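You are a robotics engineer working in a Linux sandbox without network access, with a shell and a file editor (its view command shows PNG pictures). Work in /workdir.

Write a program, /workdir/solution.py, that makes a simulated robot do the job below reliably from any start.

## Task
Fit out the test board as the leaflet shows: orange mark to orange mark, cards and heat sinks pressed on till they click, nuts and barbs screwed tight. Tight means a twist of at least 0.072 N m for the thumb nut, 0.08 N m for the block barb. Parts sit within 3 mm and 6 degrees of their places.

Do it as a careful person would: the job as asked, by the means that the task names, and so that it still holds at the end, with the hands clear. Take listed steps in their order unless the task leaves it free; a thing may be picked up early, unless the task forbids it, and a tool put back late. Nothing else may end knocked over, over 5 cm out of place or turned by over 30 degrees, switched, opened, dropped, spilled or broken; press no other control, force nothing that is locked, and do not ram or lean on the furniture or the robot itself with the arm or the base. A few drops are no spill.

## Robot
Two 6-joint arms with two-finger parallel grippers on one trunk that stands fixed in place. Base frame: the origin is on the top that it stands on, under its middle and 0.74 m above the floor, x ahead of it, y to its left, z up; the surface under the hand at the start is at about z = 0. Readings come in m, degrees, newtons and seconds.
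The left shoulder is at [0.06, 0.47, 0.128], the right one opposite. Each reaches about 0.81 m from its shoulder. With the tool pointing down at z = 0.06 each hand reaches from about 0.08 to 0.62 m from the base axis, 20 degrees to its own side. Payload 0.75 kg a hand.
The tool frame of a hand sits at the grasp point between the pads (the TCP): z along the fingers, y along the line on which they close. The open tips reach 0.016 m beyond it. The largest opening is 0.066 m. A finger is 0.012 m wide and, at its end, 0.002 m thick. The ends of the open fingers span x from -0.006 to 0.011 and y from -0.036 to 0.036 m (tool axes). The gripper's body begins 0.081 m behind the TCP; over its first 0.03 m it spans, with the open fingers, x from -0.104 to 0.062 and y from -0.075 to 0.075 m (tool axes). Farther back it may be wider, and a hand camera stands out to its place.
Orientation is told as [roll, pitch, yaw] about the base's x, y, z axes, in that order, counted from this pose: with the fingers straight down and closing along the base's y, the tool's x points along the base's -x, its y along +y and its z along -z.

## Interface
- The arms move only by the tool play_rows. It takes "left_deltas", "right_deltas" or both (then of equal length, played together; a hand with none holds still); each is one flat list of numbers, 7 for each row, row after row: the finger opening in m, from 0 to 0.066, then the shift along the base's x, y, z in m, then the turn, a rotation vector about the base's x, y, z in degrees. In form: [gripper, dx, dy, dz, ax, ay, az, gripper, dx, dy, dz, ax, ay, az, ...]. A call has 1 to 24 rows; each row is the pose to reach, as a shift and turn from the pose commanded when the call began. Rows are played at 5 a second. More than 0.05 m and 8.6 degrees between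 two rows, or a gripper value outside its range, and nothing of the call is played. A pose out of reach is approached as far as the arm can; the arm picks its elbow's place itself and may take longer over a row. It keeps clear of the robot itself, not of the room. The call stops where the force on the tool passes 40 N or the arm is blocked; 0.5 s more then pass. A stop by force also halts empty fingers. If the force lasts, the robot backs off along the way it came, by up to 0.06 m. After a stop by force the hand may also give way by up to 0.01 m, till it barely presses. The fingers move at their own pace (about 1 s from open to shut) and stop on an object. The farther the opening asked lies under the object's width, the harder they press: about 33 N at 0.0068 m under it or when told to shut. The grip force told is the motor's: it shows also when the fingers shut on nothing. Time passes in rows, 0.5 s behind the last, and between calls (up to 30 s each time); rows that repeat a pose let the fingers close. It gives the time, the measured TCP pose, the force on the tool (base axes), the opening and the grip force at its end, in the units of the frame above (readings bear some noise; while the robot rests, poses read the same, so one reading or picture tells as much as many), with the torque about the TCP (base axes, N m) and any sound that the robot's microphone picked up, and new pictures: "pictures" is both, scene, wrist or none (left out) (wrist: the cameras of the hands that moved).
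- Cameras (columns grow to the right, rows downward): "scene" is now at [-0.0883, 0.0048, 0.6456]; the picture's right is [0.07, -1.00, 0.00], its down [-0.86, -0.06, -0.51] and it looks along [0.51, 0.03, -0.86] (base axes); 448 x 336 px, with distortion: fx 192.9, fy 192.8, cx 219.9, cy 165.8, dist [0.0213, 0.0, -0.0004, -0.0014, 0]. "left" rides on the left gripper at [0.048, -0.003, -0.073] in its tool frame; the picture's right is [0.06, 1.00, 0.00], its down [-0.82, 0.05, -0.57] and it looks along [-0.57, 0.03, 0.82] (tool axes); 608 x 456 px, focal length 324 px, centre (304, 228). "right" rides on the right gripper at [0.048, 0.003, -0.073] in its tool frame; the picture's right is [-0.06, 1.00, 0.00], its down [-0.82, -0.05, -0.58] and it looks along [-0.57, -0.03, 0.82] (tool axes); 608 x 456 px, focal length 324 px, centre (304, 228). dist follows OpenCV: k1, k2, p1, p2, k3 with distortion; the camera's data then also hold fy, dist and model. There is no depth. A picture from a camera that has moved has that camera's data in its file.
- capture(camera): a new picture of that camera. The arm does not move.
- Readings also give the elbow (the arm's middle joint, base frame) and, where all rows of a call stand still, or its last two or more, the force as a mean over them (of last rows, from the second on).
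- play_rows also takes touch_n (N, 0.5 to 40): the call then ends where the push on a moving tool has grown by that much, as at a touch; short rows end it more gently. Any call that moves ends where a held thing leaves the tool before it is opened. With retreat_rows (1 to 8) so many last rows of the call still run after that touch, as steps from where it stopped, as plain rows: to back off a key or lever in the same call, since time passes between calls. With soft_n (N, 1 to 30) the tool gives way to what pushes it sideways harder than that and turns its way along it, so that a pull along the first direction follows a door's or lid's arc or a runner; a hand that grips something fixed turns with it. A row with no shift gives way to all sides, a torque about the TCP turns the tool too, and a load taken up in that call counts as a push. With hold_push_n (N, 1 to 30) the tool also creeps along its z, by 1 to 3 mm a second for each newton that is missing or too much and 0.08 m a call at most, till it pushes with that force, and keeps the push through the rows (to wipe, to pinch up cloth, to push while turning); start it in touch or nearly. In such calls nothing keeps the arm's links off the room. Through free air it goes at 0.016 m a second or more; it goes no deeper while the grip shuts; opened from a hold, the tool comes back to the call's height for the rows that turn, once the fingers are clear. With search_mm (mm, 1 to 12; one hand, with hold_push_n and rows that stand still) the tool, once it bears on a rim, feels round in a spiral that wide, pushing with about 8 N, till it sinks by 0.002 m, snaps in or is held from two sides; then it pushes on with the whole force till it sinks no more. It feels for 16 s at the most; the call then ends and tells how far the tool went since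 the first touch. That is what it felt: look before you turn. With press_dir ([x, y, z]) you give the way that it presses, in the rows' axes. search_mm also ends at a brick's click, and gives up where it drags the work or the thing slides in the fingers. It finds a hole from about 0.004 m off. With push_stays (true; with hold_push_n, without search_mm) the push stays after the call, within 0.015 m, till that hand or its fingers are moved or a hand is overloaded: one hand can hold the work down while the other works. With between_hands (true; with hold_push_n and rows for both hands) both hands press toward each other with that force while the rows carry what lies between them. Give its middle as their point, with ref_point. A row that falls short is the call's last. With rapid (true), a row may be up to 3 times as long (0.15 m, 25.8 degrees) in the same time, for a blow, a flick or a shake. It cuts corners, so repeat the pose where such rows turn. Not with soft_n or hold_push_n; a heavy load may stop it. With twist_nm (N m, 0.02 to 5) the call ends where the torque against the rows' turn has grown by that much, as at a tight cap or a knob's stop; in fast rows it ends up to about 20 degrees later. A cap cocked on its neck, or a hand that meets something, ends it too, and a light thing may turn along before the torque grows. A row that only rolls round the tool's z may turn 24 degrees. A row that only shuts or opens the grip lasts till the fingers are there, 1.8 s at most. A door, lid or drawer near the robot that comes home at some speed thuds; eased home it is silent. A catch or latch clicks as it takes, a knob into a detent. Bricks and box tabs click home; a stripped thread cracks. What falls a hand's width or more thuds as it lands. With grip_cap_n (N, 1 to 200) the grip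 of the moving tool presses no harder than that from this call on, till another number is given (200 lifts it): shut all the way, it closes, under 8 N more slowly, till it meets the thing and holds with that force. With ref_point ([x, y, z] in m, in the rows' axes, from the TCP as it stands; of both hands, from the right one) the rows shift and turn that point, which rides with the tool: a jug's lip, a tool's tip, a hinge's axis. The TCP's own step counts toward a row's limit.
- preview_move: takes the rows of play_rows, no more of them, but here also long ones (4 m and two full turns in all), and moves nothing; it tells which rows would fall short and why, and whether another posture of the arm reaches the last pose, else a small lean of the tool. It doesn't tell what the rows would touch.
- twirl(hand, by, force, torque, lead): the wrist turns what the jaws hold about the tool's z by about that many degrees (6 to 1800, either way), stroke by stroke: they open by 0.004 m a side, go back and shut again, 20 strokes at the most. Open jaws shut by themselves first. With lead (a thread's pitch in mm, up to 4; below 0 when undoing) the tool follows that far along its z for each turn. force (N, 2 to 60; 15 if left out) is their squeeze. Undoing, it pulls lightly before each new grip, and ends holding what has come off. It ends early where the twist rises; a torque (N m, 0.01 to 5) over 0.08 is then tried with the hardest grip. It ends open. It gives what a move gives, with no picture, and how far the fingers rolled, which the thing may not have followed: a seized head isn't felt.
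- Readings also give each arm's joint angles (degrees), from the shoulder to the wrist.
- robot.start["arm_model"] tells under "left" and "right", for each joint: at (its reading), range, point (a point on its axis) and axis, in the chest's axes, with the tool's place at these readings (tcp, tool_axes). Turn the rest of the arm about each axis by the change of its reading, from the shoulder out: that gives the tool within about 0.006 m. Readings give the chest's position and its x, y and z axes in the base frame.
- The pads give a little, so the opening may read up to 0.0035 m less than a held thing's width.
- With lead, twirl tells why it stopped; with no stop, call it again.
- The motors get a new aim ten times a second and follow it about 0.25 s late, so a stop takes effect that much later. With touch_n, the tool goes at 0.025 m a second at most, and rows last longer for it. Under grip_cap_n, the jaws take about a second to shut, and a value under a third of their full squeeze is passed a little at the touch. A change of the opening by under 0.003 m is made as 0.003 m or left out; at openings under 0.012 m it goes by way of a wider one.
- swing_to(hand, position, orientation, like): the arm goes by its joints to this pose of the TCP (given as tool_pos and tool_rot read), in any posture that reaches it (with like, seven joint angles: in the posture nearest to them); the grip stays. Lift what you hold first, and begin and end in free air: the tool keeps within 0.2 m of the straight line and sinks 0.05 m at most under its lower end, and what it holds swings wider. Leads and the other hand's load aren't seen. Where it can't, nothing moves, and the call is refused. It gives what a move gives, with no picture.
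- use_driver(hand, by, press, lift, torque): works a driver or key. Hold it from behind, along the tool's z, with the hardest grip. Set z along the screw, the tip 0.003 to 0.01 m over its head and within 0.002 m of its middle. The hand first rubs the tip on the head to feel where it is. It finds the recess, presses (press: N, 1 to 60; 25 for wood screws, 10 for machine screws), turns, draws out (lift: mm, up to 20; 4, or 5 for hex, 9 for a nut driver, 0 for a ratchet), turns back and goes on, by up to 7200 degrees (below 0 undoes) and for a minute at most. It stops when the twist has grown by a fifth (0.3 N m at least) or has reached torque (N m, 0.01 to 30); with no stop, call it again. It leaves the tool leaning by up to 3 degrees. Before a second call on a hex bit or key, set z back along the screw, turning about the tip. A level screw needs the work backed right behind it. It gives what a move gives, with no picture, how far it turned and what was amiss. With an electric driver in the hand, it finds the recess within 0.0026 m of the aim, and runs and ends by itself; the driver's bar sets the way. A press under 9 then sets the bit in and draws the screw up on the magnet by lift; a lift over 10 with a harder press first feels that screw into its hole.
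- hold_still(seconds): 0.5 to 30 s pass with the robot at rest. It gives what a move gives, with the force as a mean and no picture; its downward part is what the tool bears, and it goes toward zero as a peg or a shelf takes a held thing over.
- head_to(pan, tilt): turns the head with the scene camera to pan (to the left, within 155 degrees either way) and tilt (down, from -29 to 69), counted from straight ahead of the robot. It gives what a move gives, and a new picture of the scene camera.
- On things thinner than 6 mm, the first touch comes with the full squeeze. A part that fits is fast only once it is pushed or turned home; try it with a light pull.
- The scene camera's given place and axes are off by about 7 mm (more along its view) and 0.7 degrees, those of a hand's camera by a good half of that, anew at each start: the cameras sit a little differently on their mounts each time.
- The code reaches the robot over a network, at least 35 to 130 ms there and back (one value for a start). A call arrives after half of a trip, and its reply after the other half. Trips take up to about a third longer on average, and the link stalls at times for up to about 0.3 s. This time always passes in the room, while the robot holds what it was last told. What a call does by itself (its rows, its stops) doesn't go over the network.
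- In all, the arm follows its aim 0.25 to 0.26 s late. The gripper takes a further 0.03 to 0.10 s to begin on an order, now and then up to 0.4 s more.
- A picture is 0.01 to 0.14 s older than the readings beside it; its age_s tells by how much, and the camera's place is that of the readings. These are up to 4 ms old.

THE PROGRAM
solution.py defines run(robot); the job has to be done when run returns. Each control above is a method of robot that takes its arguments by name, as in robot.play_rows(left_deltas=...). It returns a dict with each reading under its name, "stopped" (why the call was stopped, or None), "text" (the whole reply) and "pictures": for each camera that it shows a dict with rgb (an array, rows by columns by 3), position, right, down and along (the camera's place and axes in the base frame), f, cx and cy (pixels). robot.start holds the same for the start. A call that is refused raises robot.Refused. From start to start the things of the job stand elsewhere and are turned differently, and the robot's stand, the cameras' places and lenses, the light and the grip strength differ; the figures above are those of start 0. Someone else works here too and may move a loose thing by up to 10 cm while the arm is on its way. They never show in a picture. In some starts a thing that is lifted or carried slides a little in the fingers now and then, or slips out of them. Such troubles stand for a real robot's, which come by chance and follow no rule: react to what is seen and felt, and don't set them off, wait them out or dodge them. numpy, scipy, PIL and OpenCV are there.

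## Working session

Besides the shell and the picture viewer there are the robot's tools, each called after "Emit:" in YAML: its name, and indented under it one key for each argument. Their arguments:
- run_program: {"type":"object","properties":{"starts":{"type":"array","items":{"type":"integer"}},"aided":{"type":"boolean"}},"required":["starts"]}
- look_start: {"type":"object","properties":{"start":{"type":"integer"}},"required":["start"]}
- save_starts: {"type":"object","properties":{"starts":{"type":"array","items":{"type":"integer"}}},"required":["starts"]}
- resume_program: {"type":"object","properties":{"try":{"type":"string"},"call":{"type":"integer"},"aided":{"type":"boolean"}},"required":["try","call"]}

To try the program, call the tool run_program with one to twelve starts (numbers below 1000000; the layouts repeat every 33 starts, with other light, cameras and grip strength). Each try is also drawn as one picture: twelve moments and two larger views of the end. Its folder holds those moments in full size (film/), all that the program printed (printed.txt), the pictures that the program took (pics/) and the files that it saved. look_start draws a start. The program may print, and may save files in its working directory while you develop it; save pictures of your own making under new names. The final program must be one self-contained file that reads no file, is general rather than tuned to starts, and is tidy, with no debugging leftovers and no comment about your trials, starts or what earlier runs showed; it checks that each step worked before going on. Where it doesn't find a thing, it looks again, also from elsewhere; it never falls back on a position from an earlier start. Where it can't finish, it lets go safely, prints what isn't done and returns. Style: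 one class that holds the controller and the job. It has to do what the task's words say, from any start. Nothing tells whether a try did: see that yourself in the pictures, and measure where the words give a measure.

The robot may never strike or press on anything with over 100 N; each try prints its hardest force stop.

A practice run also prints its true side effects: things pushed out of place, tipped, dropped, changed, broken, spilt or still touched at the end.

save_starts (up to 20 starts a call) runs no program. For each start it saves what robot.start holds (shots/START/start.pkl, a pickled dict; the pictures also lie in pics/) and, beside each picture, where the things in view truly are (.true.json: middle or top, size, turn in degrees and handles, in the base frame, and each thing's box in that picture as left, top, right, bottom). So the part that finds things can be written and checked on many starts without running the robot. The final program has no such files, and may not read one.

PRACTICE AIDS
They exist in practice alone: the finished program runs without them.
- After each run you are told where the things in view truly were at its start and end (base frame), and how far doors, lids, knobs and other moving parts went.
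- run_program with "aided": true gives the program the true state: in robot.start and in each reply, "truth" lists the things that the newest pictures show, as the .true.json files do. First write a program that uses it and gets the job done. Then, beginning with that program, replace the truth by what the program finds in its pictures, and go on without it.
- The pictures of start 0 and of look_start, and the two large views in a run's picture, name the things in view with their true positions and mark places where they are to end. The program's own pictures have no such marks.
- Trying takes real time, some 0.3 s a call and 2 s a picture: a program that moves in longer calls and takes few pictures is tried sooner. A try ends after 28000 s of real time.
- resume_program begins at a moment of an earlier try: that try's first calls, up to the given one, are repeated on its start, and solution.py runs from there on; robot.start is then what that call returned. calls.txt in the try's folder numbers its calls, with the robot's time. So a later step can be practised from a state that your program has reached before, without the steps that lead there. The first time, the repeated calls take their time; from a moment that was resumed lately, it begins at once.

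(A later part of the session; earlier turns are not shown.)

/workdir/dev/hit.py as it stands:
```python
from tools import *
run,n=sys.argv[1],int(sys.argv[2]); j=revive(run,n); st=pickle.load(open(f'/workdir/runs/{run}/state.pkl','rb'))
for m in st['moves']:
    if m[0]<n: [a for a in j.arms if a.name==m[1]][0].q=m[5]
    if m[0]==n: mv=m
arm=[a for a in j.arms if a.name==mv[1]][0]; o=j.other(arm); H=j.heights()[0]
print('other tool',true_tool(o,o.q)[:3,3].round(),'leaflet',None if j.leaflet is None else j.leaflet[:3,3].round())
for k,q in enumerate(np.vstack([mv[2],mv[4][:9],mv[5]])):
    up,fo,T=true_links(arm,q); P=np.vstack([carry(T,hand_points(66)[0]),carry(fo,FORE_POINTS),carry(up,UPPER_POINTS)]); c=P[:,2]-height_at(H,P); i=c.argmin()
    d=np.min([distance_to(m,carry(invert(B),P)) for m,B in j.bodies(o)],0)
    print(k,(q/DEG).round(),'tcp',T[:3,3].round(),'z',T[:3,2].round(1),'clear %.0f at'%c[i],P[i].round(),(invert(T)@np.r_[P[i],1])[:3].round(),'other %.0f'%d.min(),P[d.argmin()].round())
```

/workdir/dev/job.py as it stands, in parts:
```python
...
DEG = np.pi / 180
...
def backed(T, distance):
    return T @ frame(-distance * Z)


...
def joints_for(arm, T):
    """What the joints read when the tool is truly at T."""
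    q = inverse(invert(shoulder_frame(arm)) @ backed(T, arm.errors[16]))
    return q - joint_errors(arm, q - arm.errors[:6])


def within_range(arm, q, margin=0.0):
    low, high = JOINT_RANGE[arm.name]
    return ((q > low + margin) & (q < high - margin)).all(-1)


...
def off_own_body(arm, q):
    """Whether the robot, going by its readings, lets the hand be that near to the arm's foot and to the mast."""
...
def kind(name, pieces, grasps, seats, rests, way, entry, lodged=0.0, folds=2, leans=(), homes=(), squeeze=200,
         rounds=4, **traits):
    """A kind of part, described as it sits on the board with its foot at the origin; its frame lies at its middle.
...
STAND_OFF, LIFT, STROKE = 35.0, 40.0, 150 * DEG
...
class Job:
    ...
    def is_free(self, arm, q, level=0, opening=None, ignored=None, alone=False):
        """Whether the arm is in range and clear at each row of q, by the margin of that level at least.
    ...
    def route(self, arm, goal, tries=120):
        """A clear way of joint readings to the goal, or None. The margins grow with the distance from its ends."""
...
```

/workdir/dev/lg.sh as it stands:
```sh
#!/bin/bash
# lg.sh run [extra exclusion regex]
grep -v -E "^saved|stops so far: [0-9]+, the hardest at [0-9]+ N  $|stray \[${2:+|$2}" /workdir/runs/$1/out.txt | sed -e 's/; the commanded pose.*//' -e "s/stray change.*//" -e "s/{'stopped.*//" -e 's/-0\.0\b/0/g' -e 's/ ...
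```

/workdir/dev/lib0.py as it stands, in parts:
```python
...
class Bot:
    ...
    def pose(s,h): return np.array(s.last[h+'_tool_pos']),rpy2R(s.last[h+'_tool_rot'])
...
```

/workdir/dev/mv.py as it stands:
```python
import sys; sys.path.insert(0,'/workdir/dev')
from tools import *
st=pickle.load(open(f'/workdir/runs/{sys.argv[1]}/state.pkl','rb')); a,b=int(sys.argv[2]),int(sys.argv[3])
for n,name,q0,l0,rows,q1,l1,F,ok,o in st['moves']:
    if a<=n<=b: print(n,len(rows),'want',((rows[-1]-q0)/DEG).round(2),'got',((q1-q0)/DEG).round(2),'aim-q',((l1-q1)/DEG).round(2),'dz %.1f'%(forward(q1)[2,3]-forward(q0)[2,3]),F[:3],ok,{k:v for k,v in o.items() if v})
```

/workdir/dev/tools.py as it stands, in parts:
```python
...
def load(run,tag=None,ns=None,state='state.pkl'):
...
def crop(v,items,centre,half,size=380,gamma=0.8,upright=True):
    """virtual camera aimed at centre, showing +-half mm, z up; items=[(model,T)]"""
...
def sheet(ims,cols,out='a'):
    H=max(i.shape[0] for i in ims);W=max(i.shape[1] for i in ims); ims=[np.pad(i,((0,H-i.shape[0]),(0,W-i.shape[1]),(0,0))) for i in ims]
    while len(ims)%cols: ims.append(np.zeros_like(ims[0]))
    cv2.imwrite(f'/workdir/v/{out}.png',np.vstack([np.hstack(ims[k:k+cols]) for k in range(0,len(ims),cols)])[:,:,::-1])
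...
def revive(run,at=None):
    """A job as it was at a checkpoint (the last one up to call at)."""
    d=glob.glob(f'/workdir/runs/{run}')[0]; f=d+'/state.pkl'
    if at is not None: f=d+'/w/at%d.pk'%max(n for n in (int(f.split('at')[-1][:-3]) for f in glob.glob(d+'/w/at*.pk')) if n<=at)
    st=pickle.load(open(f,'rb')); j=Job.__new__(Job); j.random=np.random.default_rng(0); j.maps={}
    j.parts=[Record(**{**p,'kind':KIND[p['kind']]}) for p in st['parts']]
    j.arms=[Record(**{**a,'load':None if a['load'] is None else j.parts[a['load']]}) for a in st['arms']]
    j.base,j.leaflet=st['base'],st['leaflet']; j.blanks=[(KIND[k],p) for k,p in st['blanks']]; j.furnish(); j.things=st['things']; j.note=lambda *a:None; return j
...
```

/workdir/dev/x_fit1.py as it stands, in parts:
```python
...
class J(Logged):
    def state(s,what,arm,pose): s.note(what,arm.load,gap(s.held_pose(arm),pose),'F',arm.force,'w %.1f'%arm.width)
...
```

```bash
cd /workdir/dev; ./lg.sh 028_start56 'spiral|stroke|regrip|  other|press' | awk '/===== narrow/,/===== mounting/' | head -120
```

```text
===== narrow heat sink t 471.2
 265 examined 0.63 [0 0 -0.6 | 0 0 0] 13.18 left narrow heat sink at [-169.2 359.6 7. ] up [-1. -0. -0.] true [-169. 359. 7.] yaw -52.0 tilt 90 1.17
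 take narrow heat sink left IMPROVISED skew 1 span 50 lean 32 w 48 fits False
 268 stand-off [-0.1 0 -0.3 | 1.5 -1.0 -0.1] 0.77 
 270 arrived [-0.1 -0.1 -0.4 | -0.2 0 -0.2] 
 270 settled [-0.1 -0.1 -0.4 | -0.2 0 -0.2] 
 272 closed -1.10 33.20 
 274 grip [-0.3 0 0.4 | -0.3 0.7 -0.4] 0.73 [-0.4 0 0.8 | -0.3 0.8 -0.4] False 
 276 grip [-0.2 0 0.1 | -1.4 -2.1 -0.3] 0.70 [-0.6 0 0.9 | -1.7 -1.3 -0.7] False 
 278 put [-0.1 0 0.2 | 0.1 0.2 0.2] 
 287 examined 0.59 [0 0 -0.6 | 0 0 0] 5.46 left narrow heat sink at [ 9.2 412. 7. ] up [ 1. 0. -0.] true [ 9. 412. 7.] yaw -31.0 tilt 90 1.15
 take narrow heat sink left 36 lean 45 w 48 fits False
Setback: no clear way for the left arm.
 295 examined 0.60 [0 0 -0.5 | 0 0 0] 5.97 left narrow heat sink at [ 9.3 411.8 7. ] up [-1. -0. -0.] true [ 9. 412. 7.] yaw -31.0 tilt 90 1.15
 take narrow heat sink left 39 lean 45 w 48 fits False
Setback: no clear way for the left arm.
 303 examined 0.53 [0 0 -0.4 | 0 0 0] 6.12 left narrow heat sink at [ 9.4 411.8 7. ] up [ 1. 0. -0.] true [ 9. 412. 7.] yaw -31.0 tilt 90 1.06
 take narrow heat sink left 36 lean 45 w 48 fits False
Setback: no clear way for the left arm.
 311 examined 0.54 [0 0 -0.6 | 0 0 0] 5.59 left narrow heat sink at [ 9.2 411.9 7. ] up [-1. -0. -0.] true [ 9. 412. 7.] yaw -31.0 tilt 90 1.06
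 take narrow heat sink left 39 lean 45 w 48 fits False
Setback: no clear way for the left arm.
 319 examined 0.55 [0 0 -0.2 | 0 0 0] 5.64 left narrow heat sink at [ 9.4 411.9 7. ] up [-1. 0. 0.] true [ 9. 412. 7.] yaw -31.0 tilt 90 1.08
 take narrow heat sink left 39 lean 45 w 48 fits False
Setback: no clear way for the left arm.
 327 examined 0.54 [0 0 0.1 | 0 0 0] 7.01 left narrow heat sink at [ 9.3 411.6 7.1] up [-1. 0. 0.] true [ 9. 412. 7.] yaw -31.0 tilt 90 1.05
 take narrow heat sink left 39 lean 45 w 48 fits False
Setback: no clear way for the left arm.
 335 examined 0.59 [0 0 0.1 | 0 0 0] 8.13 left narrow heat sink at [ 9.6 411.8 7. ] up [-1. -0. -0.] true [ 9. 412. 7.] yaw -31.0 tilt 90 1.11
 take narrow heat sink left 39 lean 45 w 48 fits False
Setback: no clear way for the left arm.
 343 examined 0.52 [0 0 -0.8 | 0 0 0] 7.85 left narrow heat sink at [ 9.1 411.8 7. ] up [-1. -0. -0.] true [ 9. 412. 7.] yaw -31.0 tilt 90 1.04
 take narrow heat sink left 39 lean 45 w 48 fits False
Setback: no clear way for the left arm.
 351 examined 0.61 [0 0 0.1 | 0 0 0] 8.49 left narrow heat sink at [ 9.4 411.7 7. ] up [-1. 0. -0.] true [ 9. 412. 7.] yaw -31.0 tilt 90 1.12
 take narrow heat sink left 39 lean 45 w 48 fits False
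Setback: no clear way for the left arm.
 359 examined 0.54 [0 0 -0.7 | 0 0 0] 7.86 left narrow heat sink at [ 9.4 412. 7. ] up [-1. 0. -0.] true [ 9. 412. 7.] yaw -31.0 tilt 90 1.06
 take narrow heat sink left 39 lean 45 w 48 fits False
Setback: no clear way for the left arm.
 367 examined 0.57 [0 0 -0.2 | 0 0 0] 11.42 left narrow heat sink at [ 9.1 411.7 7. ] up [ 1. -0. -0.] true [ 9. 412. 7.] yaw -31.0 tilt 90 1.11
 take narrow heat sink left 44 lean 30 w 48 fits False
 370 stand-off [0.7 0 0 | -1.1 0.7 0] 0.74 
 372 arrived [0.5 0.5 -0.1 | 0.4 -0.1 0.2] 
 372 settled [0.5 0.5 -0.1 | 0.4 -0.1 0.2] 
 374 closed -1.10 32.70 
 376 grip [-0.8 0.1 0.4 | -0.2 0.7 -0.1] 0.81 [-1.4 0.1 0.9 | -0.2 0.3 -0.1] False 
 378 grip [0 0 0.1 | 0 0 -0.2] 0.85 [-1.4 0.1 1.0 | -0.2 0.3 -0.3] False 
 380 put [-0.2 -0.2 -1.8 | 0 0.3 -0.1] 
 389 examined 0.78 [0 0 0.7 | 0 0 0] 0.78 left narrow heat sink at [ -6.3 422.4 10. ] up [ 0. -0. 1.] true [ -6. 422. 10.] yaw -40.0 tilt 0 1.33
 take narrow heat sink left 4 lean 15 w 14 fits True
 392 stand-off [0.3 -0.1 -0.1 | 0.1 -0.2 -0.1] 0.66 
 394 arrived [0.1 -0.4 0 | -0.2 0.1 0] 
 394 settled [0.1 -0.4 0 | -0.2 0.1 0] 
 396 closed -1.10 33.70 
 398 grip [-0.1 0.1 -0.4 | 0.1 0.3 -0.2] 0.56 [-0.4 0.1 -0.5 | 0.1 0.2 -0.2] False 
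 400 grip [-0.3 0 -0.1 | 0.5 0.1 0.3] 0.49 [-0.8 0.1 -0.6 | 0.6 0.3 0.1] False 
 402 grip [0.1 -0.1 0.1 | 0.6 0.4 0] 0.53 [-0.6 0 -0.5 | 1.2 0.7 0.1] False 
 403 aimed [0.6 -1.0 10.3 | 0.3 0.6 0.1] 
 404 dipped [0.2 0.6 3.0 | 1.4 1.1 0] [-0.2 -0.4 1.5] 
 405 lowered [0.1 0.1 1.9 | 1.2 1.0 0] [-0.1 0.2 12.1] 
 406 grip [-0.1 0 0 | 0.1 -0.3 0.1] 0.51 [-0.7 0 -0.5 | 1.2 0.5 0.2] False 
 406 lodged 1.95 
 413 play_rows heard: snap 
 423 verified [-0.1 0 0.4 | 0 0.2 -0.2] 0.82 proud 0.47 narrow heat sink at [-68.1 -0. 26.9] up [-0. 0. 1.] true [-68. 0. 27.] yaw -90.0 tilt 0 
===== water block t 684.2
 428 examined 0.51 [0 0 -0.2 | 0 0 0] 4.61 right water block at [ 182. -299.2 14. ] up [-0. 0. 1.] true [ 182. -299. 14.] yaw -4.0 tilt 0 1.02
 take water block right 7 lean 15 w 52.2 fits True
 431 stand-off [0.1 -0.1 0.8 | 0.2 -0.4 0] 0.53 
 433 arrived [0.8 -0.1 -1.1 | 0 0.1 -0.1] 
 435 settled [0.2 0.3 -0.8 | -0.6 -0.7 0] 
 437 closed 1.50 32.80 
 439 grip [-0.4 0.1 -0.4 | -0.7 0.7 -0.2] 0.44 [-0.3 0.1 0.3 | -0.7 1.5 -0.2] False 
 441 grip [0 0 0 | 0 -0.2 0] 0.43 [-0.3 0.1 0.3 | -0.7 1.3 -0.1] False 
 443 put [0.7 -0.3 0.7 | 0 -0.2 -0.1] 
 453 examined 0.47 [0 0 -0.1 | 0 0 0] 4.14 right water block at [ 150.7 -347.6 13.9] up [ 0. -0. 1.] true [ 150. -348. 14.] yaw -9.0 tilt 0 0.96
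 take water block right 4 lean 15 w 52.2 fits True
 456 stand-off [-0.2 -0.3 0.8 | 0.3 -0.4 0] 0.54 
 458 arrived [-1.3 -0.7 -2.4 | -0.3 0.2 0.2] 
 460 settled [-0.4 -0.1 -0.7 | 0 -0.2 0.2] 
 462 closed 1.50 32.40 
 464 grip [-0.1 0 -0.2 | 0.3 0.5 0.1] 0.45 [-0.6 0 0.3 | 0.3 0.7 0.1] False 
 467 grip [0 0 4.1 | 0.1 1.0 0] 0.42 [-0.6 0.1 4.4 | 0.4 1.7 0.1] False 
 469 put [0.8 -0.3 0.7 | 0.2 -0.2 -0.3] 
 478 examined 0.50 [0 0 0.5 | 0 0 0] 0.77 left water block at [ 196.9 -285.5 13.8] up [0. 0. 1.] true [ 197. -285. 14.] yaw 120.0 tilt 0 1.00
 take water block left 9 lean 30 w 52.2 fits True
 481 stand-off [0.3 0.2 0.2 | -0.3 -0.2 0.2] 0.41 
 483 arrived [0.7 -0.4 -0.9 | 0 -0.1 0.1] 
 485 settled [0.1 0.4 -0.7 | 0.3 0.1 0.1] 
 487 closed 1.50 32.50 
 489 grip [-1.7 0.2 -0.9 | 0.2 -0.2 -0.1] 0.33 [-1.1 0.2 -0.5 | 0.2 0.1 -0.1] False 
 490 play_rows stopped in row 5 (left hand): the force on the tool passed its limit at 40 N (the readings are from after the stop)
Setback: stopped in row 5 (left hand): the force on the tool passed its limit at 40 N (the readings are from after the stop)
 496 play_rows stopped in row 4 (left hand): the force on the tool passed its limit at 40 N (the readings are from after the stop)
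Setback: stopped in row 4 (left hand): the force on the tool passed its limit at 40 N (the readings are from after the stop)
 502 play_rows stopped in row 4 (left hand): the force on the tool passed its limit at 40 N (the readings are from after the stop)
Setback: stopped in row 4 (left hand): the force on the tool passed its limit at 40 N (the readings are from after the stop)
 512 grip [1.1 -0.2 -1.2 | -0.8 -22.2 -0.3] 0.41 [0.1 0 -1.7 | -0.6 -22.1 -0.3] True 
 515 grip [0 0 0 | -0.2 0.3 0] 0.42 [0.1 0 -1.6 | -0.7 -21.8 -0.3] True 
 519 aimed [-0.1 0.1 30.0 | 0.6 0.2 0] 
 520 dipped [0.1 0.1 22.8 | 1.2 1.0 0.2] [-0.5 0.6 -1.4] 
 521 lowered [0.6 -1.0 0.9 | 0.7 0.6 0] [-2.7 3.2 10. ] 
 523 grip [0.1 0 0.1 | 0.1 -0.8 0.1] 0.43 [0.2 0 -1.6 | -0.7 -22.6 -0.2] True 
 523 lodged 1.17 
 535 verified [0.3 -0.7 0.4 | 0 0 -0.1] 0.50 proud 0.43 water block at [ 0.3 -0.7 36.1] up [0. 0. 1.] true [ 0. -1. 36.] yaw 90.0 tilt 0 
===== mounting spring t 854.7
```

```bash
cd /workdir/dev; ./py hit.py 028_start56 490; ./py hit.py 028_start56 496; ./py mv.py 028_start56 488 511; cat > /tmp/a.py <<'E'
from tools import *
ims=[cv2.imread('/workdir/runs/028_start56/w/%03d.png'%n)[:,:,::-1] for n in (489,512)]
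sheet(ims,2)
E
./py /tmp/a.py; ls ../runs/028_start56/w | grep png | awk -F. '$1>485 && $1<516' | tr '\n' ' '
```

```text
other tool [ -32. -787.  228.] leaflet [323.  -5.   0.]
0 [-47.  58.  34. -12.  59.  19.] tcp [ 195. -282.   48.] z [ 0.2 -0.4 -0.9] clear 29 at [ 225. -265.   30.] [ 8. 35. 16.] other 418 [ 121. -306.  123.]
1 [-47.  58.  29. -11.  68.  18.] tcp [ 183. -277.   66.] z [ 0.2 -0.4 -0.9] clear 47 at [ 213. -259.   47.] [ 8. 35. 16.] other 417 [ 112. -304.  142.]
2 [-47.  56.  34. -11.  66.  19.] tcp [ 181. -271.   67.] z [ 0.2 -0.4 -0.9] clear 47 at [ 211. -254.   48.] [ 8. 35. 16.] other 422 [ 110. -297.  143.]
3 [-47.  53.  39. -12.  64.  20.] tcp [ 178. -264.   67.] z [ 0.2 -0.4 -0.9] clear 48 at [ 209. -247.   49.] [ 8. 35. 16.] other 427 [ 107. -290.  144.]
4 [-46.  50.  45. -13.  62.  22.] tcp [ 175. -255.   68.] z [ 0.2 -0.4 -0.9] clear 49 at [ 205. -238.   50.] [ 8. 35. 16.] other 435 [ 104. -280.  145.]
5 [-46.  47.  50. -14.  60.  24.] tcp [ 171. -244.   70.] z [ 0.2 -0.4 -0.9] clear 50 at [ 201. -228.   51.] [ 8. 35. 16.] other 444 [  99. -268.  146.]
6 [-45.  44.  56. -15.  58.  27.] tcp [ 166. -232.   71.] z [ 0.2 -0.4 -0.9] clear 52 at [ 197. -216.   52.] [ 8. 35. 16.] other 454 [  94. -254.  148.]
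7 [-44.  40.  62. -16.  56.  30.] tcp [ 160. -217.   73.] z [ 0.2 -0.4 -0.9] clear 53 at [ 191. -203.   54.] [ 8. 35. 16.] other 465 [  88. -239.  150.]
8 [-43.  37.  67. -17.  54.  33.] tcp [ 152. -202.   75.] z [ 0.1 -0.4 -0.9] clear 56 at [ 184. -187.   56.] [ 8. 35. 16.] other 475 [ 153. -262.  205.]
9 [-42.  33.  73. -19.  53.  37.] tcp [ 144. -184.   78.] z [ 0.1 -0.4 -0.9] clear 58 at [ 176. -171.   59.] [ 8. 35. 16.] other 487 [ 143. -244.  208.]
10 [-47.  56.  41. -13.  63.  21.] tcp [ 175. -258.   23.] z [ 0.1 -0.3 -0.9] clear 4 at [ 204. -241.    5.] [ 8. 35. 16.] other 428 [ 106. -287.  102.]
other tool [ -33. -787.  226.] leaflet [323.  -5.   0.]
0 [-47.  56.  36. -12.  69.  21.] tcp [ 174. -256.   47.] z [ 0.1 -0.3 -0.9] clear 28 at [ 203. -239.   29.] [ 8. 35. 16.] other 429 [ 106. -286.  126.]
1 [-47.  53.  39. -11.  69.  21.] tcp [ 164. -251.   58.] z [ 0.1 -0.3 -0.9] clear 38 at [ 194. -233.   39.] [ 8. 35. 16.] other 430 [  96. -281.  135.]
2 [-48.  50.  42. -10.  71.  22.] tcp [ 154. -244.   69.] z [ 0.1 -0.3 -1. ] clear 51 at [ 184. -227.   51.] [ 8. 35. 16.] other 427 [ 160. -319.  192.]
3 [-48.  47.  45.  -9.  73.  23.] tcp [ 142. -237.   82.] z [ 0.1 -0.2 -1. ] clear 58 at [ 108. -252.   72.] [  2. -37.  10.] other 424 [ 146. -316.  202.]
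4 [-49.  44.  47.  -8.  75.  25.] tcp [ 129. -228.   97.] z [ 0.1 -0.2 -1. ] clear 78 at [  95. -236.   79.] [  8. -35.  16.] other 421 [ 130. -312.  214.]
5 [-49.  41.  52.  -8.  74.  27.] tcp [ 122. -217.  103.] z [ 0.1 -0.2 -1. ] clear 84 at [  88. -223.   85.] [  8. -35.  16.] other 427 [ 122. -301.  219.]
6 [-48.  37.  58. -10.  72.  29.] tcp [ 118. -203.  104.] z [ 0.1 -0.2 -1. ] clear 85 at [  84. -209.   86.] [  8. -35.  16.] other 438 [ 117. -287.  221.]
7 [-47.  34.  64. -11.  70.  33.] tcp [ 113. -187.  105.] z [ 0.1 -0.2 -1. ] clear 87 at [ 145. -174.   88.] [ 8. 35. 16.] other 451 [ 111. -270.  223.]
8 [-45.  30.  70. -13.  68.  36.] tcp [ 107. -170.  107.] z [ 0.  -0.2 -1. ] clear 88 at [ 139. -157.   89.] [ 8. 35. 16.] other 465 [ 104. -251.  226.]
9 [-44.  26.  77. -15.  66.  40.] tcp [  99. -150.  109.] z [ 0.  -0.3 -1. ] clear 89 at [ 131. -139.   90.] [ 8. 35. 16.] other 481 [  95. -230.  229.]
10 [-48.  54.  42. -10.  71.  23.] tcp [ 149. -239.   27.] z [ 0.1 -0.2 -1. ] clear 8 at [ 179. -221.    9.] [ 8. 35. 16.] other 423 [ 161. -321.  145.]
488 9 want [ 0.03 -1.24 -5.24  0.52  6.43 -0.95] got [ 0.05 -0.38 -4.58  0.51  6.08 -0.79] aim-q [-0.1  -2.05 -1.35  0.05  0.26 -0.3 ] dz 25.8 [ 2.3 -1.8 -5. ] True {}
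490 21 want [ 18.74 -64.25  95.37 -29.96 -12.49  70.28] got [ 0.32 -2.1   6.7  -0.93  3.31  2.81] aim-q [0. 0. 0. 0. 0. 0.] dz -24.4 [-8.   8.3 -4.3] False {}
492 2 want [0. 0. 0. 0. 0. 0.] got [-0.02  0.16 -0.3   0.11  0.43 -0.02] aim-q [ 0.08 -2.38 -0.03 -0.22 -0.59 -0.03] dz -0.5 [ 3.5 -4.1 -3.9] True {}
493 7 want [ 0.02 -0.91 -3.97  0.29  4.84 -0.69] got [ 0.   -0.38 -4.03  0.52  5.15 -0.85] aim-q [-0.06 -1.85 -0.67 -0.22 -0.38 -0.02] dz 23.8 [-4.8  4.9 -5.5] True {}
495 2 want [0. 0. 0. 0. 0. 0.] got [ 0.07 -0.22 -0.06  0.   -0.02  0.07] aim-q [-0.05 -0.76 -0.43  0.04 -0.05 -0.01] dz 1.2 [ 3.  -1.2  0.8] True {}
496 21 want [ 18.43 -62.05  93.34 -29.67 -21.6   68.38] got [-1.26 -1.9   6.16  2.1   2.55  2.07] aim-q [0. 0. 0. 0. 0. 0.] dz -20.8 [-6.1  7.1 -2.7] False {}
498 2 want [0. 0. 0. 0. 0. 0.] got [-0.09  0.25 -0.36  0.02 -0.12 -0.  ] aim-q [-0.13 -2.58 -0.82  0.09  0.17 -0.14] dz -0.5 [ 7.7 -8.1 -4.7] True {}
499 7 want [ 0.02 -0.76 -4.27  0.13  5.02 -0.45] got [ 0.01 -0.39 -4.35  0.18  5.17 -0.36] aim-q [-0.04 -1.82 -0.56 -0.08 -0.24 -0.23] dz 26.3 [-4.9  4.6 -4.6] True {}
501 2 want [0. 0. 0. 0. 0. 0.] got [ 0.01  0.02 -0.05  0.    0.03 -0.09] aim-q [ 0.01 -0.53 -0.44  0.04 -0.11  0.15] dz 0.2 [ 0.4 -0.2 -0.5] True {}
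502 16 want [ 29.63 -37.64  54.69  11.25  -4.14 -58.2 ] got [ 0.6  -1.55  8.45 -0.28 -2.11  1.3 ] aim-q [0. 0. 0. 0. 0. 0.] dz -31.4 [-6.8  8.  -3.6] False {}
504 2 want [0. 0. 0. 0. 0. 0.] got [-0.01  0.07 -0.22 -0.02 -0.17  0.  ] aim-q [ 0.11 -0.65 -0.87  0.12 -0.08 -0.28] dz 0.6 [-2.4  3.  -2.4] True {}
505 7 want [ 0.02 -1.01 -3.82  0.1   4.81 -0.43] got [ 0.01 -0.45 -3.37  0.26  4.41 -0.45] aim-q [-0.04 -2.08 -1.04 -0.2   0.34 -0.14] dz 21.7 [ 1.9 -1.9 -4.3] True {}
507 2 want [0. 0. 0. 0. 0. 0.] got [ 0.01 -0.09 -0.01 -0.   -0.    0.01] aim-q [ 0.01 -0.84 -0.02  0.04 -0.07  0.04] dz 0.4 [ 2.7 -2.7  2. ] True {}
508 19 want [ 19.18 -58.    87.32 -32.   -31.88  65.82] got [ 18.98 -58.18  87.25 -31.6  -31.56  65.51] aim-q [ 0.15 -0.66 -0.52 -0.58 -0.28  0.15] dz 52.1 [-1.   0.  -2.8] True {}
509 24 want [ 74.02  75.56 -57.51  79.26 -29.75 123.06] got [ 74.13  75.18 -57.49  79.2  -29.99 123.17] aim-q [-0.1  -1.04 -0.48  0.46  0.21 -0.05] dz -102.4 [-0.9 -0.9 -1. ] True {}
510 1 want [0. 0. 0. 0. 0. 0.] got [0. 0. 0. 0. 0. 0.] aim-q [-0.1  -1.04 -0.48  0.46  0.21 -0.05] dz 0.0 [-0.8  0.1 -0.2] True {'touches': True}
489.png 511.png 512.png 514.png 515.png 
```

```bash
cd /workdir/dev; cat > /tmp/a.py <<'E'
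from tools import *
j=revive('028_start56',290); st=pickle.load(open('/workdir/runs/028_start56/state.pkl','rb'))
for m in st['moves']:
    if m[0]<=288: [a for a in j.arms if a.name==m[1]][0].q=m[5]
V,_=load('028_start56',ns=range(280,296)); print([v.n for v in V])
for p,(n,T,s) in zip(j.parts,V[-1].parts): p.pose=T
arm=j.arms[0]; arm.width=59
part=[p for p in j.parts if p.kind.name.startswith('narrow')][0]; print(part.pose, arm.shoulder[:3,3])
for g in (36,39,37,38):
    tool=part.pose@part.kind.grasps[g].start; goal=joints_for(arm,backed(tool,STAND_OFF))
    print(g,(goal/DEG).round(),(arm.q/DEG).round(),'range',within_range(arm,goal),'own',off_own_body(arm,goal[None]),off_own_body(arm,joints_for(arm,tool)[None]),[j.is_free(arm,goal[None],l)[0] for l in range(5)],j.route(arm,goal) is not None)
E
./py /tmp/a.py; ./lg.sh 028_start56 'spiral|stroke|regrip|  other|press' | awk '/===== thumb nut t 1310/,/===== thumb nut t 1628/' | head -70
```

```text
[285, 287, 293, 295]
[[  0.    -0.85  -0.52   9.16]
 [ -0.     0.52  -0.85 411.96]
 [  1.     0.    -0.     7.02]
 [  0.     0.     0.     1.  ]] [-235.81  243.2   128.  ]
36 [   9.  -12.  158.   83.   33. -123.] [  34.   -5.  124.   -3.   56. -162.] range True own [ True] [ True] [np.False_, np.False_, np.False_, np.False_, np.False_] False
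39 [  8.  86. 123.  91. 146. -37.] [  34.   -5.  124.   -3.   56. -162.] range False own [ True] [ True] [np.False_, np.False_, np.False_, np.False_, np.False_] False
37 [  7. -11. 159.  84.  34.  54.] [  34.   -5.  124.   -3.   56. -162.] range True own [ True] [ True] [np.False_, np.False_, np.False_, np.False_, np.False_] False
38 [  7.  85. 124.  88. 145. 142.] [  34.   -5.  124.   -3.   56. -162.] range False own [ True] [ True] [np.False_, np.False_, np.False_, np.False_, np.False_] False
===== thumb nut t 1310.5
 829 examined 0.58 [0 0 -0.2 | 0 0 0] 4.46 left thumb nut at [-145. -131.9 8. ] up [0. 0. 1.] true [-145. -132. 8.] yaw -120.0 tilt 0 0.61 1.11 0.29
 take thumb nut left 132 lean 20 w 17.6 fits False
 832 stand-off [0.2 0 -0.1 | -0.5 0.2 -0.4] 0.75 
 834 arrived [0.8 -1.4 0 | -0.2 -0.2 -0.1] 
 835 settled [-0.2 0.3 -0.1 | 0.3 0.2 -0.2] 
 837 closed -2.00 33.20 
 839 grip [0.4 -0.1 0.5 | 0.4 1.4 0.1] 0.55 [0.4 -0.1 0.6 | 0.4 1.3 0.1] False 
 841 grip [-1.5 0 4.5 | 0.2 0.5 0.1] 0.59 [-1.1 -0.1 5.1 | 0.5 1.9 0.2] False 
 843 put [-0.9 -1.2 -2.7 | 0 0.2 -0.4] 
 852 examined 0.66 [0 0 0.1 | 0 0 0] 0.00 left thumb nut at [ 44.7 410.8 8. ] up [ 0. -0. 1.] true [ 45. 410. 8.] yaw 168.0 tilt 0 0.62 1.22 0.42
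 take thumb nut left 12 lean 0 w 17.6 fits True
 855 stand-off [0.3 0 -0.1 | -1.9 1.4 -0.4] 0.58 
 857 arrived [0.6 0.2 0.4 | 0.1 -0.2 0.1] 
 857 settled [0.6 0.2 0.4 | 0.1 -0.2 0.1] 
 859 closed -1.30 33.40 
 861 grip [-0.3 0.1 0 | -1.0 3.2 0.1] 0.51 [-0.9 0.1 -0.4 | -1.0 3.0 0.1] False 
 863 grip [-0.2 0.1 -2.0 | 0.3 -2.2 0.2] 0.38 [-1.1 0.2 -2.4 | -0.7 0.7 0.2] False 
 865 grip [-0.1 0 0 | 0 -0.2 0.1] 0.35 [-1.1 0.2 -2.4 | -0.6 0.5 0.3] False 
 868 aimed [0.2 -0.6 9.1 | 0.2 0 0.9] 
 869 dipped [0.4 -0.7 7.1 | 0.4 0.1 0.9] [-4.6 4.5 9. ] 
 873 lodged 6.49 
 875 grip [0.5 -0.2 0.4 | -0.2 1.3 0.2] 0.39 [-0.6 0 -2.1 | -0.8 1.8 0.5] False 
 877 grip [0.1 0 0.1 | 0 0.5 0.2] 0.38 [-0.5 0 -2.0 | -0.8 2.3 0.7] False 
 881 aimed [0.3 -0.5 9.8 | -0.6 0.5 1.3] 
 882 dipped [0.7 -0.9 7.5 | -0.5 0.6 1.3] [-2.8 2.7 10.8] 
 886 lodged 6.89 
 888 grip [0.4 0 0.3 | 0.2 0.3 0.2] 0.41 [-0.1 0 -1.7 | -0.6 2.6 0.9] False 
 890 grip [0 0 0 | 0.4 0.1 -0.1] 0.39 [-0.1 0 -1.6 | -0.2 2.7 0.8] False 
 893 aimed [0.7 -0.6 10.9 | -0.1 -0.3 0.1] 
 894 dipped [0.8 -0.7 7.2 | 0 0 0.2] [-4.1 3.3 12.6] 
 898 lodged 6.92 
 900 grip [0.2 0 0.1 | -0.4 0.5 0.2] 0.41 [0.1 0 -1.5 | -0.6 3.2 1.0] False 
 902 grip [0 0 0 | -0.2 0.2 0.2] 0.41 [0.1 0 -1.5 | -0.8 3.4 1.2] False 
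 905 aimed [0 -0.4 9.6 | -0.2 0.3 1.7] 
 906 dipped [-0.5 -0.5 8.0 | 0 0.4 1.6] [-5. 5. 11.3] 
 910 lodged 7.16 
 912 grip [-0.2 0 3.3 | 0.2 2.9 -0.2] 0.45 [-0.1 0 1.8 | -0.6 6.2 1.1] False 
 914 grip [0.5 0.1 0.4 | -0.2 2.7 -0.1] 0.48 [0.4 0 2.1 | -0.8 8.9 1.0] False 
 918 aimed [0 -1.6 6.5 | -1.0 -0.5 -4.8] 
 919 dipped [-0.1 -1.7 6.3 | -1.0 -0.5 -4.9] [ 0.7 -1.5 -1.9] 
 923 lodged 6.12 
 925 grip [0.3 0.1 4.1 | -0.8 1.1 2.0] 0.55 [0.7 0.1 6.3 | -1.7 10.0 3.0] False 
 927 grip [0.1 0.1 4.4 | 2.6 -4.5 -0.6] 0.42 [0.8 0.2 10.6 | 0.8 5.4 2.5] False 
 931 aimed [0.8 -0.1 16.1 | -0.2 -0.2 3.4] 
 932 dipped [0.5 0.5 8.7 | 0.6 0.5 3.5] [-1.7 1.6 1.3] 
 936 lodged 9.11 
 938 grip [0.3 -0.3 0.2 | -0.6 2.8 0.2] 0.43 [1.1 -0.1 10.8 | 0.2 8.2 2.7] False 
Setback: the thumb nut does not go in.
 943 grip [0.1 0 0.1 | -1.0 0.4 0] 0.38 [1.2 -0.1 10.9 | -0.8 8.7 2.6] False 
 945 grip [0 0 0 | -0.2 -0.1 0] 0.43 [1.2 0 10.9 | -1.0 8.6 2.6] False 
 948 aimed [0.1 -0.5 10.2 | 0.2 0 3.6] 
 949 dipped [0.5 0.4 5.4 | 0.8 0.2 3.6] [-1.6 4.5 4.8] 
 953 lowered [0.5 0.4 5.1 | 1.2 0.2 3.4] [-1. 1.8 10.3] 
 953 lodged 5.11 
 1001 play_rows stopped in row 14 (left hand): the torque grew by the amount asked
 1007 play_rows stopped in row 4 (left hand): the torque grew by the amount asked
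1007 tighten False 6.89 [-0. -0.1 -0. ] [-0.6 -0.6 0. ] 15.60 
1017 verified [-0.1 -0.2 1.2 | -0.8 0 0] 0.58 proud 1.15 thumb nut at [-44.1 -40.2 55.9] up [-0.01 -0. 1. ] true [-44. -40. 55.] yaw -148.0 tilt 0 
===== thumb nut t 1628.5
```

```bash
cd /workdir/dev; ./lg.sh 028_start62 'spiral|stroke|regrip|  other|press' | awk '/===== block barb/,0' | cut -c1-200 | head -110
```

```text
===== block barb t 1553.2
 963 examined 0.39 [0 0 -0.5 | 0 0 0] 12.46 right block barb at [-166.1 -167.7 9.7] up [-1. 0. 0.] true [-165. -168. 10.] yaw 149.0 tilt 90 0.47 0.65 0.74
 take block barb right IMPROVISED skew 0 span 20 lean 34 w 19.6 fits False
 968 stand-off [0.4 0.4 -0.1 | 1.0 1.0 1.0] 0.48 
 970 arrived [-0.8 -0.3 0.3 | 0.1 0 0.2] 
 970 settled [-0.8 -0.3 0.3 | 0.1 0 0.2] 
 972 closed -1.10 32.70 
 974 grip [-0.9 -0.1 -0.8 | 1.3 -2.6 0.4] 0.44 [-0.3 -0.1 -0.8 | 1.3 -2.6 0.4] False 
 976 grip [-0.1 -0.1 -0.1 | 0.6 3.0 0.8] 0.43 [-0.4 -0.1 -0.8 | 2.0 0.4 1.1] False 
 978 put [-0.1 -0.3 0.3 | 0.6 0 -0.3] 
 987 examined 0.50 [0 0 1.3 | 0 0 0] 5.18 right block barb at [ 96.4 -333.5 9.7] up [-1. -0. 0.] true [ 96. -334. 10.] yaw -133.0 tilt 90 0.45 0.57 0.90
 take block barb right 336 lean 45 w 19.6 fits False
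 990 stand-off [-0.4 0.3 -0.6 | 0.8 0.5 0.1] 0.51 
 992 arrived [0.1 0.4 0.5 | -0.1 0 0.1] 
 992 settled [0.1 0.4 0.5 | -0.1 0 0.1] 
 994 closed -1.40 33.50 
 996 grip [-0.1 0.1 -0.9 | -0.3 0.7 -0.5] 0.49 [-0.3 0.1 -1.5 | -0.3 0.7 -0.5] False 
 998 grip [0.2 0.1 0 | -0.2 0.4 -0.4] 0.51 [-0.2 0.2 -1.5 | -0.5 1.1 -0.9] False 
1000 put [1.3 0.8 1.2 | 0.5 -0.7 -0.1] 
1009 examined 0.50 [0 0 -0.2 | 0 0 0] 0.17 right block barb at [ 234.3 -300.8 14.5] up [0. 0. 1.] true [ 234. -301. 14.] yaw -138.0 tilt 0 0.48 0.57 1.02
 take block barb right 20 lean 0 w 19.6 fits True
1012 stand-off [0 -0.1 0.3 | 1.1 -0.4 0.2] 0.59 
1014 arrived [0 -0.3 0.3 | 0 0.1 0.1] 
1014 settled [0 -0.3 0.3 | 0 0.1 0.1] 
1016 closed -1.40 33.10 
1018 grip [0.2 0.1 -1.1 | -0.8 -1.1 -0.1] 0.51 [0.4 0.1 -1.5 | -0.8 -1.1 -0.1] False 
1020 grip [-0.3 -0.4 -0.1 | 1.8 -1.5 0.3] 0.42 [0.1 -0.3 -1.6 | 1.1 -2.6 0.2] False 
1022 grip [0.1 -0.2 -0.1 | 0.8 0.1 -0.3] 0.42 [0.1 -0.4 -1.7 | 1.8 -2.5 -0.1] False 
1026 aimed [0.4 -0.2 6.8 | 0.6 0.3 1.1] 
1027 dipped [0.6 -0.1 3.9 | 0.5 0.5 1.0] [-2.7 -9.5 5.2] 
1027 lodged 3.94 
 1046 play_rows stopped in row 10 (right hand): the torque grew by the amount asked
 1052 play_rows stopped in row 7 (right hand): the torque grew by the amount asked
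1052 tighten False 16.50 [-0.2 0. -0.2] [1.1 4.4 3.5] 18.20 
1062 verified [-0.1 -0.7 -0.2 | 0.4 -0.8 0.1] 0.51 proud -0.17 block barb at [ -0.1 -22.7 59.9] up [ 0.01 -0.01 1. ] true [ 0. -23. 60.] yaw -55.0 tilt 0 
===== block barb t 1723.3
1069 examined 0.44 [0 0 0.4 | 0 0 0] 9.79 left block barb at [-167.6 -226.2 9.7] up [-1. 0. -0.] true [-167. -226. 10.] yaw 38.0 tilt 90 0.52 0.58 0.84
 take block barb left IMPROVISED skew 18 span 22 lean 53 w 19.6 fits False
1072 stand-off [-0.1 0 0.6 | 0 -0.3 1.2] 0.49 
1074 arrived [-0.8 0.4 -1.3 | 0.3 0 -0.5] 
1080 settled [-0.6 -0.2 -0.8 | 0 0.5 -0.2] 
1082 closed -2.00 32.90 
Setback: the block barb has slipped out.
1091 not found block barb at [-167.4 -226.1 11. ] up [-0.98 -0.14 0.14] true [ 0. -23. 60.] yaw -55.0 tilt 0 0.32 0.32 0.09
Setback: the block barb is not where it was.
 search block barb [-167. -226. 11.]
 1096 play_rows heard: thud 
1108 doubtful False thumb nut at [ -70.5 -106.4 38. ] up [-1. -0.07 -0.06] true [-44. -40. 55.] yaw 66.0 tilt 0 0.57 0.59 0.35
1112 doubtful False thumb nut at [-68.8 -88.6 26.3] up [ 0.99 -0.11 0. ] true [-44. -40. 55.] yaw 66.0 tilt 0 0.40 0.39 0.35
1116 doubtful False mounting spring at [ -81.7 -178.5 5.9] up [ 0.98 0.17 -0.09] true [ 44. -41. 38.] yaw -157.0 tilt 0 0.47 0.42 0.24
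1120 doubtful False thumb nut at [ -36.7 -221.5 13.3] up [-0.95 0.2 0.24] true [-44. -40. 55.] yaw 66.0 tilt 0 0.49 0.49 0.30
1124 doubtful False mounting spring at [ -50.4 -194.9 19.8] up [ 0.96 -0.08 0.26] true [ 44. -41. 38.] yaw -157.0 tilt 0 0.39 0.36 0.32
1128 doubtful False thumb nut at [ -66.3 -221.3 24.2] up [-0.96 0.26 0.13] true [-44. -40. 55.] yaw 66.0 tilt 0 0.33 0.36 0.30
1132 doubtful False thumb nut at [ -67.7 -325.2 17.7] up [ 0.17 0.07 -0.98] true [-44. -40. 55.] yaw 66.0 tilt 0 0.40 0.42 0.47
1136 doubtful False mounting spring at [ -82.9 -270.6 8.2] up [ 0.96 0.03 -0.28] true [ 44. -41. 38.] yaw -157.0 tilt 0 0.39 0.36 0.31
1140 doubtful False mounting spring at [ -63.7 -284.4 6.7] up [-1. -0.05 -0. ] true [ 44. -41. 38.] yaw -157.0 tilt 0 0.51 0.44 0.34
1198 doubtful True block barb at [-130.4 28.1 9.7] up [-1. 0. -0.] true [-130. 28. 10.] yaw 22.0 tilt 90 0.45 0.54 0.74
1202 examined 0.46 [0 0 0.2 | 0 0 0] 24.51 left block barb at [-130.4 27.9 9.7] up [-1. -0. -0.] true [-130. 28. 10.] yaw 22.0 tilt 90 0.44 0.59 0.85
 take block barb left IMPROVISED skew 0 span 30 lean 26 w 29.0 fits False
1205 stand-off [-0.3 0.1 -0.3 | -0.6 0 -1.0] 0.38 
1207 arrived [0.1 -1.2 0 | -0.1 0 0.1] 
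1208 settled [0.2 -0.6 -0.7 | 0.1 -0.1 0.1] 
1210 closed -1.60 32.60 
1212 grip [1.2 0.2 0.6 | -0.3 -1.4 -0.6] 0.42 [1.0 0.2 1.2 | -0.3 -1.5 -0.6] False 
1214 grip [0 0.1 -0.1 | 0 -0.6 0.3] 0.34 [0.9 0.3 1.1 | -0.3 -2.1 -0.3] False 
1216 put [-0.3 0.1 -1.0 | -0.3 0.2 0.3] 
1225 examined 0.46 [0 0 0.4 | 0 0 0] 24.42 left block barb at [-157.5 220.8 9.7] up [-1. -0. -0.] true [-158. 221. 10.] yaw -4.0 tilt 90 0.44 0.50 0.82
 take block barb left IMPROVISED skew 0 span 30 lean 30 w 29.0 fits False
1228 stand-off [0.1 -0.2 -0.2 | -2.8 0.8 -1.0] 0.40 
1230 arrived [0.1 -0.3 1.1 | 0 -0.1 0] 
1232 settled [-0.4 0.1 0.7 | 0.1 0.2 0.1] 
1234 closed -1.60 32.80 
1236 grip [1.0 0.2 0.2 | 0.8 -0.2 0.4] 0.43 [1.8 0.2 -0.2 | 0.8 0.1 0.4] False 
1238 grip [-0.1 0 0 | -1.0 0.6 -0.3] 0.43 [1.7 0.2 -0.2 | -0.3 0.7 0.1] False 
1240 put [1.1 -0.3 -0.4 | 0.1 0.1 -0.4] 
1249 examined 0.43 [0 0 0.8 | 0 0 0] 5.08 left block barb at [ 13.3 409. 9.7] up [-1. -0. 0.] true [ 13. 408. 10.] yaw -73.0 tilt 90 0.41 0.56 0.85
 take block barb left 324 lean 45 w 19.6 fits False
1252 stand-off [0.2 0.1 -0.1 | 0.4 -0.8 -0.1] 0.48 
1254 arrived [-1.1 -0.2 -0.6 | -0.1 0.1 0.1] 
1255 settled [0 -0.1 -0.1 | 0 -0.2 -0.1] 
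1257 closed -1.20 33.00 
1259 grip [0.9 0.1 1.4 | -0.6 0.8 -0.7] 0.45 [0.8 0.1 1.5 | -0.6 0.6 -0.7] False 
1261 grip [0.1 0.1 0 | 0.7 1.2 -0.7] 0.47 [0.9 0.2 1.5 | 0.1 1.7 -1.3] False 
1263 put [0.2 -0.5 0.6 | -0.4 -0.2 0.2] 
1272 examined 0.49 [0 0 -0.1 | 0 0 0] 0.01 left block barb at [191.5 241.7 14.5] up [ 0. -0. 1.] true [191. 242. 14.] yaw 156.0 tilt 0 0.54 0.53 1.04
 take block barb left 12 lean 0 w 19.6 fits True
1275 stand-off [0.2 0.5 0 | 1.0 -0.3 -0.1] 0.52 
1277 arrived [-0.9 0.7 -0.2 | 0.2 0.3 0] 
1279 settled [-0.6 0.5 -0.1 | 0.2 0.3 0] 
1281 closed -1.40 33.50 
1283 grip [-0.5 0 -1.1 | -0.3 -0.7 -0.1] 0.55 [0.2 0 -1.0 | -0.3 -0.4 -0.1] False 
1285 grip [0.1 0 0 | -0.1 0 0] 0.37 [0.3 0 -1.0 | -0.4 -0.3 -0.1] False 
1287 grip [0 0.1 -0.1 | 0.4 0.2 -0.4] 0.39 [0.3 0 -1.1 | 0 -0.1 -0.5] False 
1289 aimed [0.6 -0.9 6.7 | -0.2 -0.3 0] 
1290 dipped [-0.2 0.4 4.3 | 0.4 -0.1 0.1] [-3.8 7.5 10.5] 
1290 lodged 4.28 
 1313 play_rows stopped in row 12 (left hand): the torque grew by the amount asked
 1320 play_rows stopped in row 4 (left hand): the torque grew by the amount asked
1320 tighten False 6.81 [ 0. -0. -0.1] [0. 0.5 0.1] 18.20 
Traceback (most recent call last):
 File "/workdir/dev/x_base.py", line 87, in job
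 try: s.add(kind)
 ~~~~~^^^^^^
 File "/workdir/dev/x_base.py", line 77, in add
 def add(s,kind): s.t_add=s.t; print('=====',kind.name,'t',s.t); s.mark(); return super().add(kind)
 ~~~~~~~~~~~^^^^^^
 File "/workdir/dev/job.py", line 2454, in add
 part.failures += not self.goes_through(self.deal_with, part, kind)
 ~~~~~~~~~~~~~~~~~^^^^^^^^^^^^^^^^^^^^^^^^^^^^
 File "/workdir/dev/job.py", line 2429, in goes_through
```

```bash
cd /workdir/dev; ./lg.sh 028_start48 'spiral|stroke|regrip|  other|press' | grep -n -E "examined.*spring|Setback|GAVE" | tail -8; ./lg.sh 028_start41 | grep -E "examined.*barb|GAVE" | tail -4;  ./lg.sh 028_start53 | grep -E "examined.*nut|GAVE" | tail -4; cat x_self.py | head -60
```

```text
174:Setback: no grasp gets the mounting spring fitted.
175: 539 examined 0.53 [0 0 0.4 | 0 0 0] inf left mounting spring at [-188. -395. 9.] up [0. 0. 1.] true [-188. -395. 9.] yaw -155.0 tilt 0 1.01 0.71 0.26
176:Setback: no grasp gets the mounting spring fitted.
178: 547 examined 0.55 [0 0 0.7 | 0 0 0] inf left mounting spring at [-188.1 -394.8 9. ] up [0. 0. 1.] true [-188. -395. 9.] yaw -155.0 tilt 0 1.02 0.69 0.29
179:Setback: no grasp gets the mounting spring fitted.
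180: 554 examined 0.58 [0 0 0 | 0 0 0] inf left mounting spring at [-189.4 -396.3 8.3] up [-0.12 -0.11 0.99] true [-188. -395. 9.] yaw -155.0 tilt 0 1.02 0.63 0.28
181:Setback: no grasp gets the mounting spring fitted.
182:GAVE UP the mounting spring does not get fitted
1340 examined 0.46 [0 0 0.1 | 0 0 0] inf left block barb at [-271. 19.2 9.7] up [-1. -0. -0.] true [-271. 19. 10.] yaw -130.0 tilt 90 0.50 0.54 0.79
1346 examined 0.45 [0 0 0.3 | 0 0 0] inf left block barb at [-270.8 19.5 9.7] up [-1. 0. -0.] true [-271. 19. 10.] yaw -130.0 tilt 90 0.52 0.50 0.77
1352 examined 0.48 [0 0 -0.5 | 0 0 0] inf left block barb at [-271.2 19.4 9.7] up [-1. -0. -0.] true [-271. 19. 10.] yaw -130.0 tilt 90 0.51 0.57 0.81
GAVE UP the block barb does not get fitted
1028 examined 0.43 [0 0 -1.0 | 0 0 0] inf left thumb nut at [-44.2 -17.5 23.6] up [-1. -0. -0.] true [-44. -17. 23.] yaw 91.0 tilt 90 0.58 0.82 0.40
1034 examined 0.51 [0 0 -0.7 | 0 0 0] inf left thumb nut at [-44.3 -17.2 23.6] up [-1. 0. -0.] true [-44. -17. 23.] yaw 91.0 tilt 90 0.66 0.90 0.33
1040 examined 0.44 [0 0 -1.0 | 0 0 0] inf left thumb nut at [-44.3 -17.4 23.6] up [-1. -0. -0.] true [-44. -17. 23.] yaw 91.0 tilt 90 0.60 0.77 0.40
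GAVE UP the thumb nut does not get fitted
from x_base import *
def go(robot):
    j=Logged(robot); rnd=np.random.default_rng(j.start_no); out=[]
    for arm in j.arms: j.anchor(arm); j.follow(arm,j.arc_way(arm.q,j.parking(arm,25)),50); j.anchor(arm)
    for arm in j.arms:
        sh=np.array(SHOULDERS[arm.name]); side=np.sign(sh[1]); n=0
        while n<330:
            mode=n%3
            centre=sh[:2] if mode<2 else np.zeros(2)
            a=rnd.uniform(-2.2,2.2) if mode<2 else rnd.uniform(-0.6,2.6)*side
            d=np.array([np.cos(a),np.sin(a),0]); z=rnd.choice([rnd.uniform(5,60),rnd.uniform(5,330)])
            lean=rnd.uniform(0,1)**1.3*1.5; az=rnd.uniform(0,7)
            R=facing(-Z*np.cos(lean)+np.sin(lean)*np.array([np.cos(az),np.sin(az),0]),about(Z,rnd.uniform(0,7))[:3,1])
            rs=np.arange(330,20,-8) if mode<2 else np.arange(280,0,-8)
            T=frame(np.r_[centre,z]+rs[:,None]*d-sh,R[:3,:3]); q=inverse(T); ok=within_range(arm,q,1*DEG)&(carry(T,PALM.corners)[...,2].min(1)+128>5)
            if ok.sum()<8: continue
            last=np.flatnonzero(ok)[-1]; first=last
            while first>0 and ok[first-1] and last-first<18: first-=1
            if last-first<8 or rs[last]>(230 if mode<2 else 150): continue
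            way=j.arc_way(arm.aim,q[first]); way=way[np.linspace(0,len(way)-1,6).round().astype(int)[1:]]
            rows=np.vstack([way,q[first+1:last+1]])
            steps=gap(forward(rows),forward(arm.aim)); deltas=np.c_[np.full(len(rows),0.066),steps[:,:3]/1000,steps[:,3:]/DEG]
            try: r=robot.preview_move(**{arm.name+'_deltas':deltas.ravel().tolist()})
            except robot.Refused as e: print('refused',e); n+=1; continue
            out.append((arm.name,mode,rows,r['text'])); n+=1
            if n<12: print(arm.name,mode,len(rows),r['text'][:700])
    pickle.dump(out,open('self.pkl','wb'))
```

```bash
cd /workdir/dev; cat > /tmp/a.py <<'E'
from tools import *
ims=[]
for run,ns,c,h in (('028_start48',range(530,548),(-188,-395,9),110),('028_start41',range(1334,1347),(-271,19,10),90),('028_start53',range(1022,1035),(-44,-17,23),55)):
    V,st=load(run,ns=ns); print([v.n for v in V], st.base[:3,3].round(1), [a.shoulder[:3,3].round(1) for a in st.arms])
    ims+=[crop(v,[],c,h,380,0.7) for v in V[-3:]]
sheet(ims,3)
E
./py /tmp/a.py
```

```text
[531, 533, 537, 539, 543, 547] [-310.1  -25.3    0. ] [array([-250.2,  444.7,  128. ]), array([-250.2, -495.3,  128. ])]
[1334, 1338, 1340, 1344, 1346] [-245.4  -73.3    0. ] [array([-185.5,  396.7,  128. ]), array([-185.5, -543.3,  128. ])]
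[1022, 1026, 1028, 1032, 1034] [-304.6  -27.1    0. ] [array([-244.7,  442.9,  128. ]), array([-244.7, -497.1,  128. ])]
```

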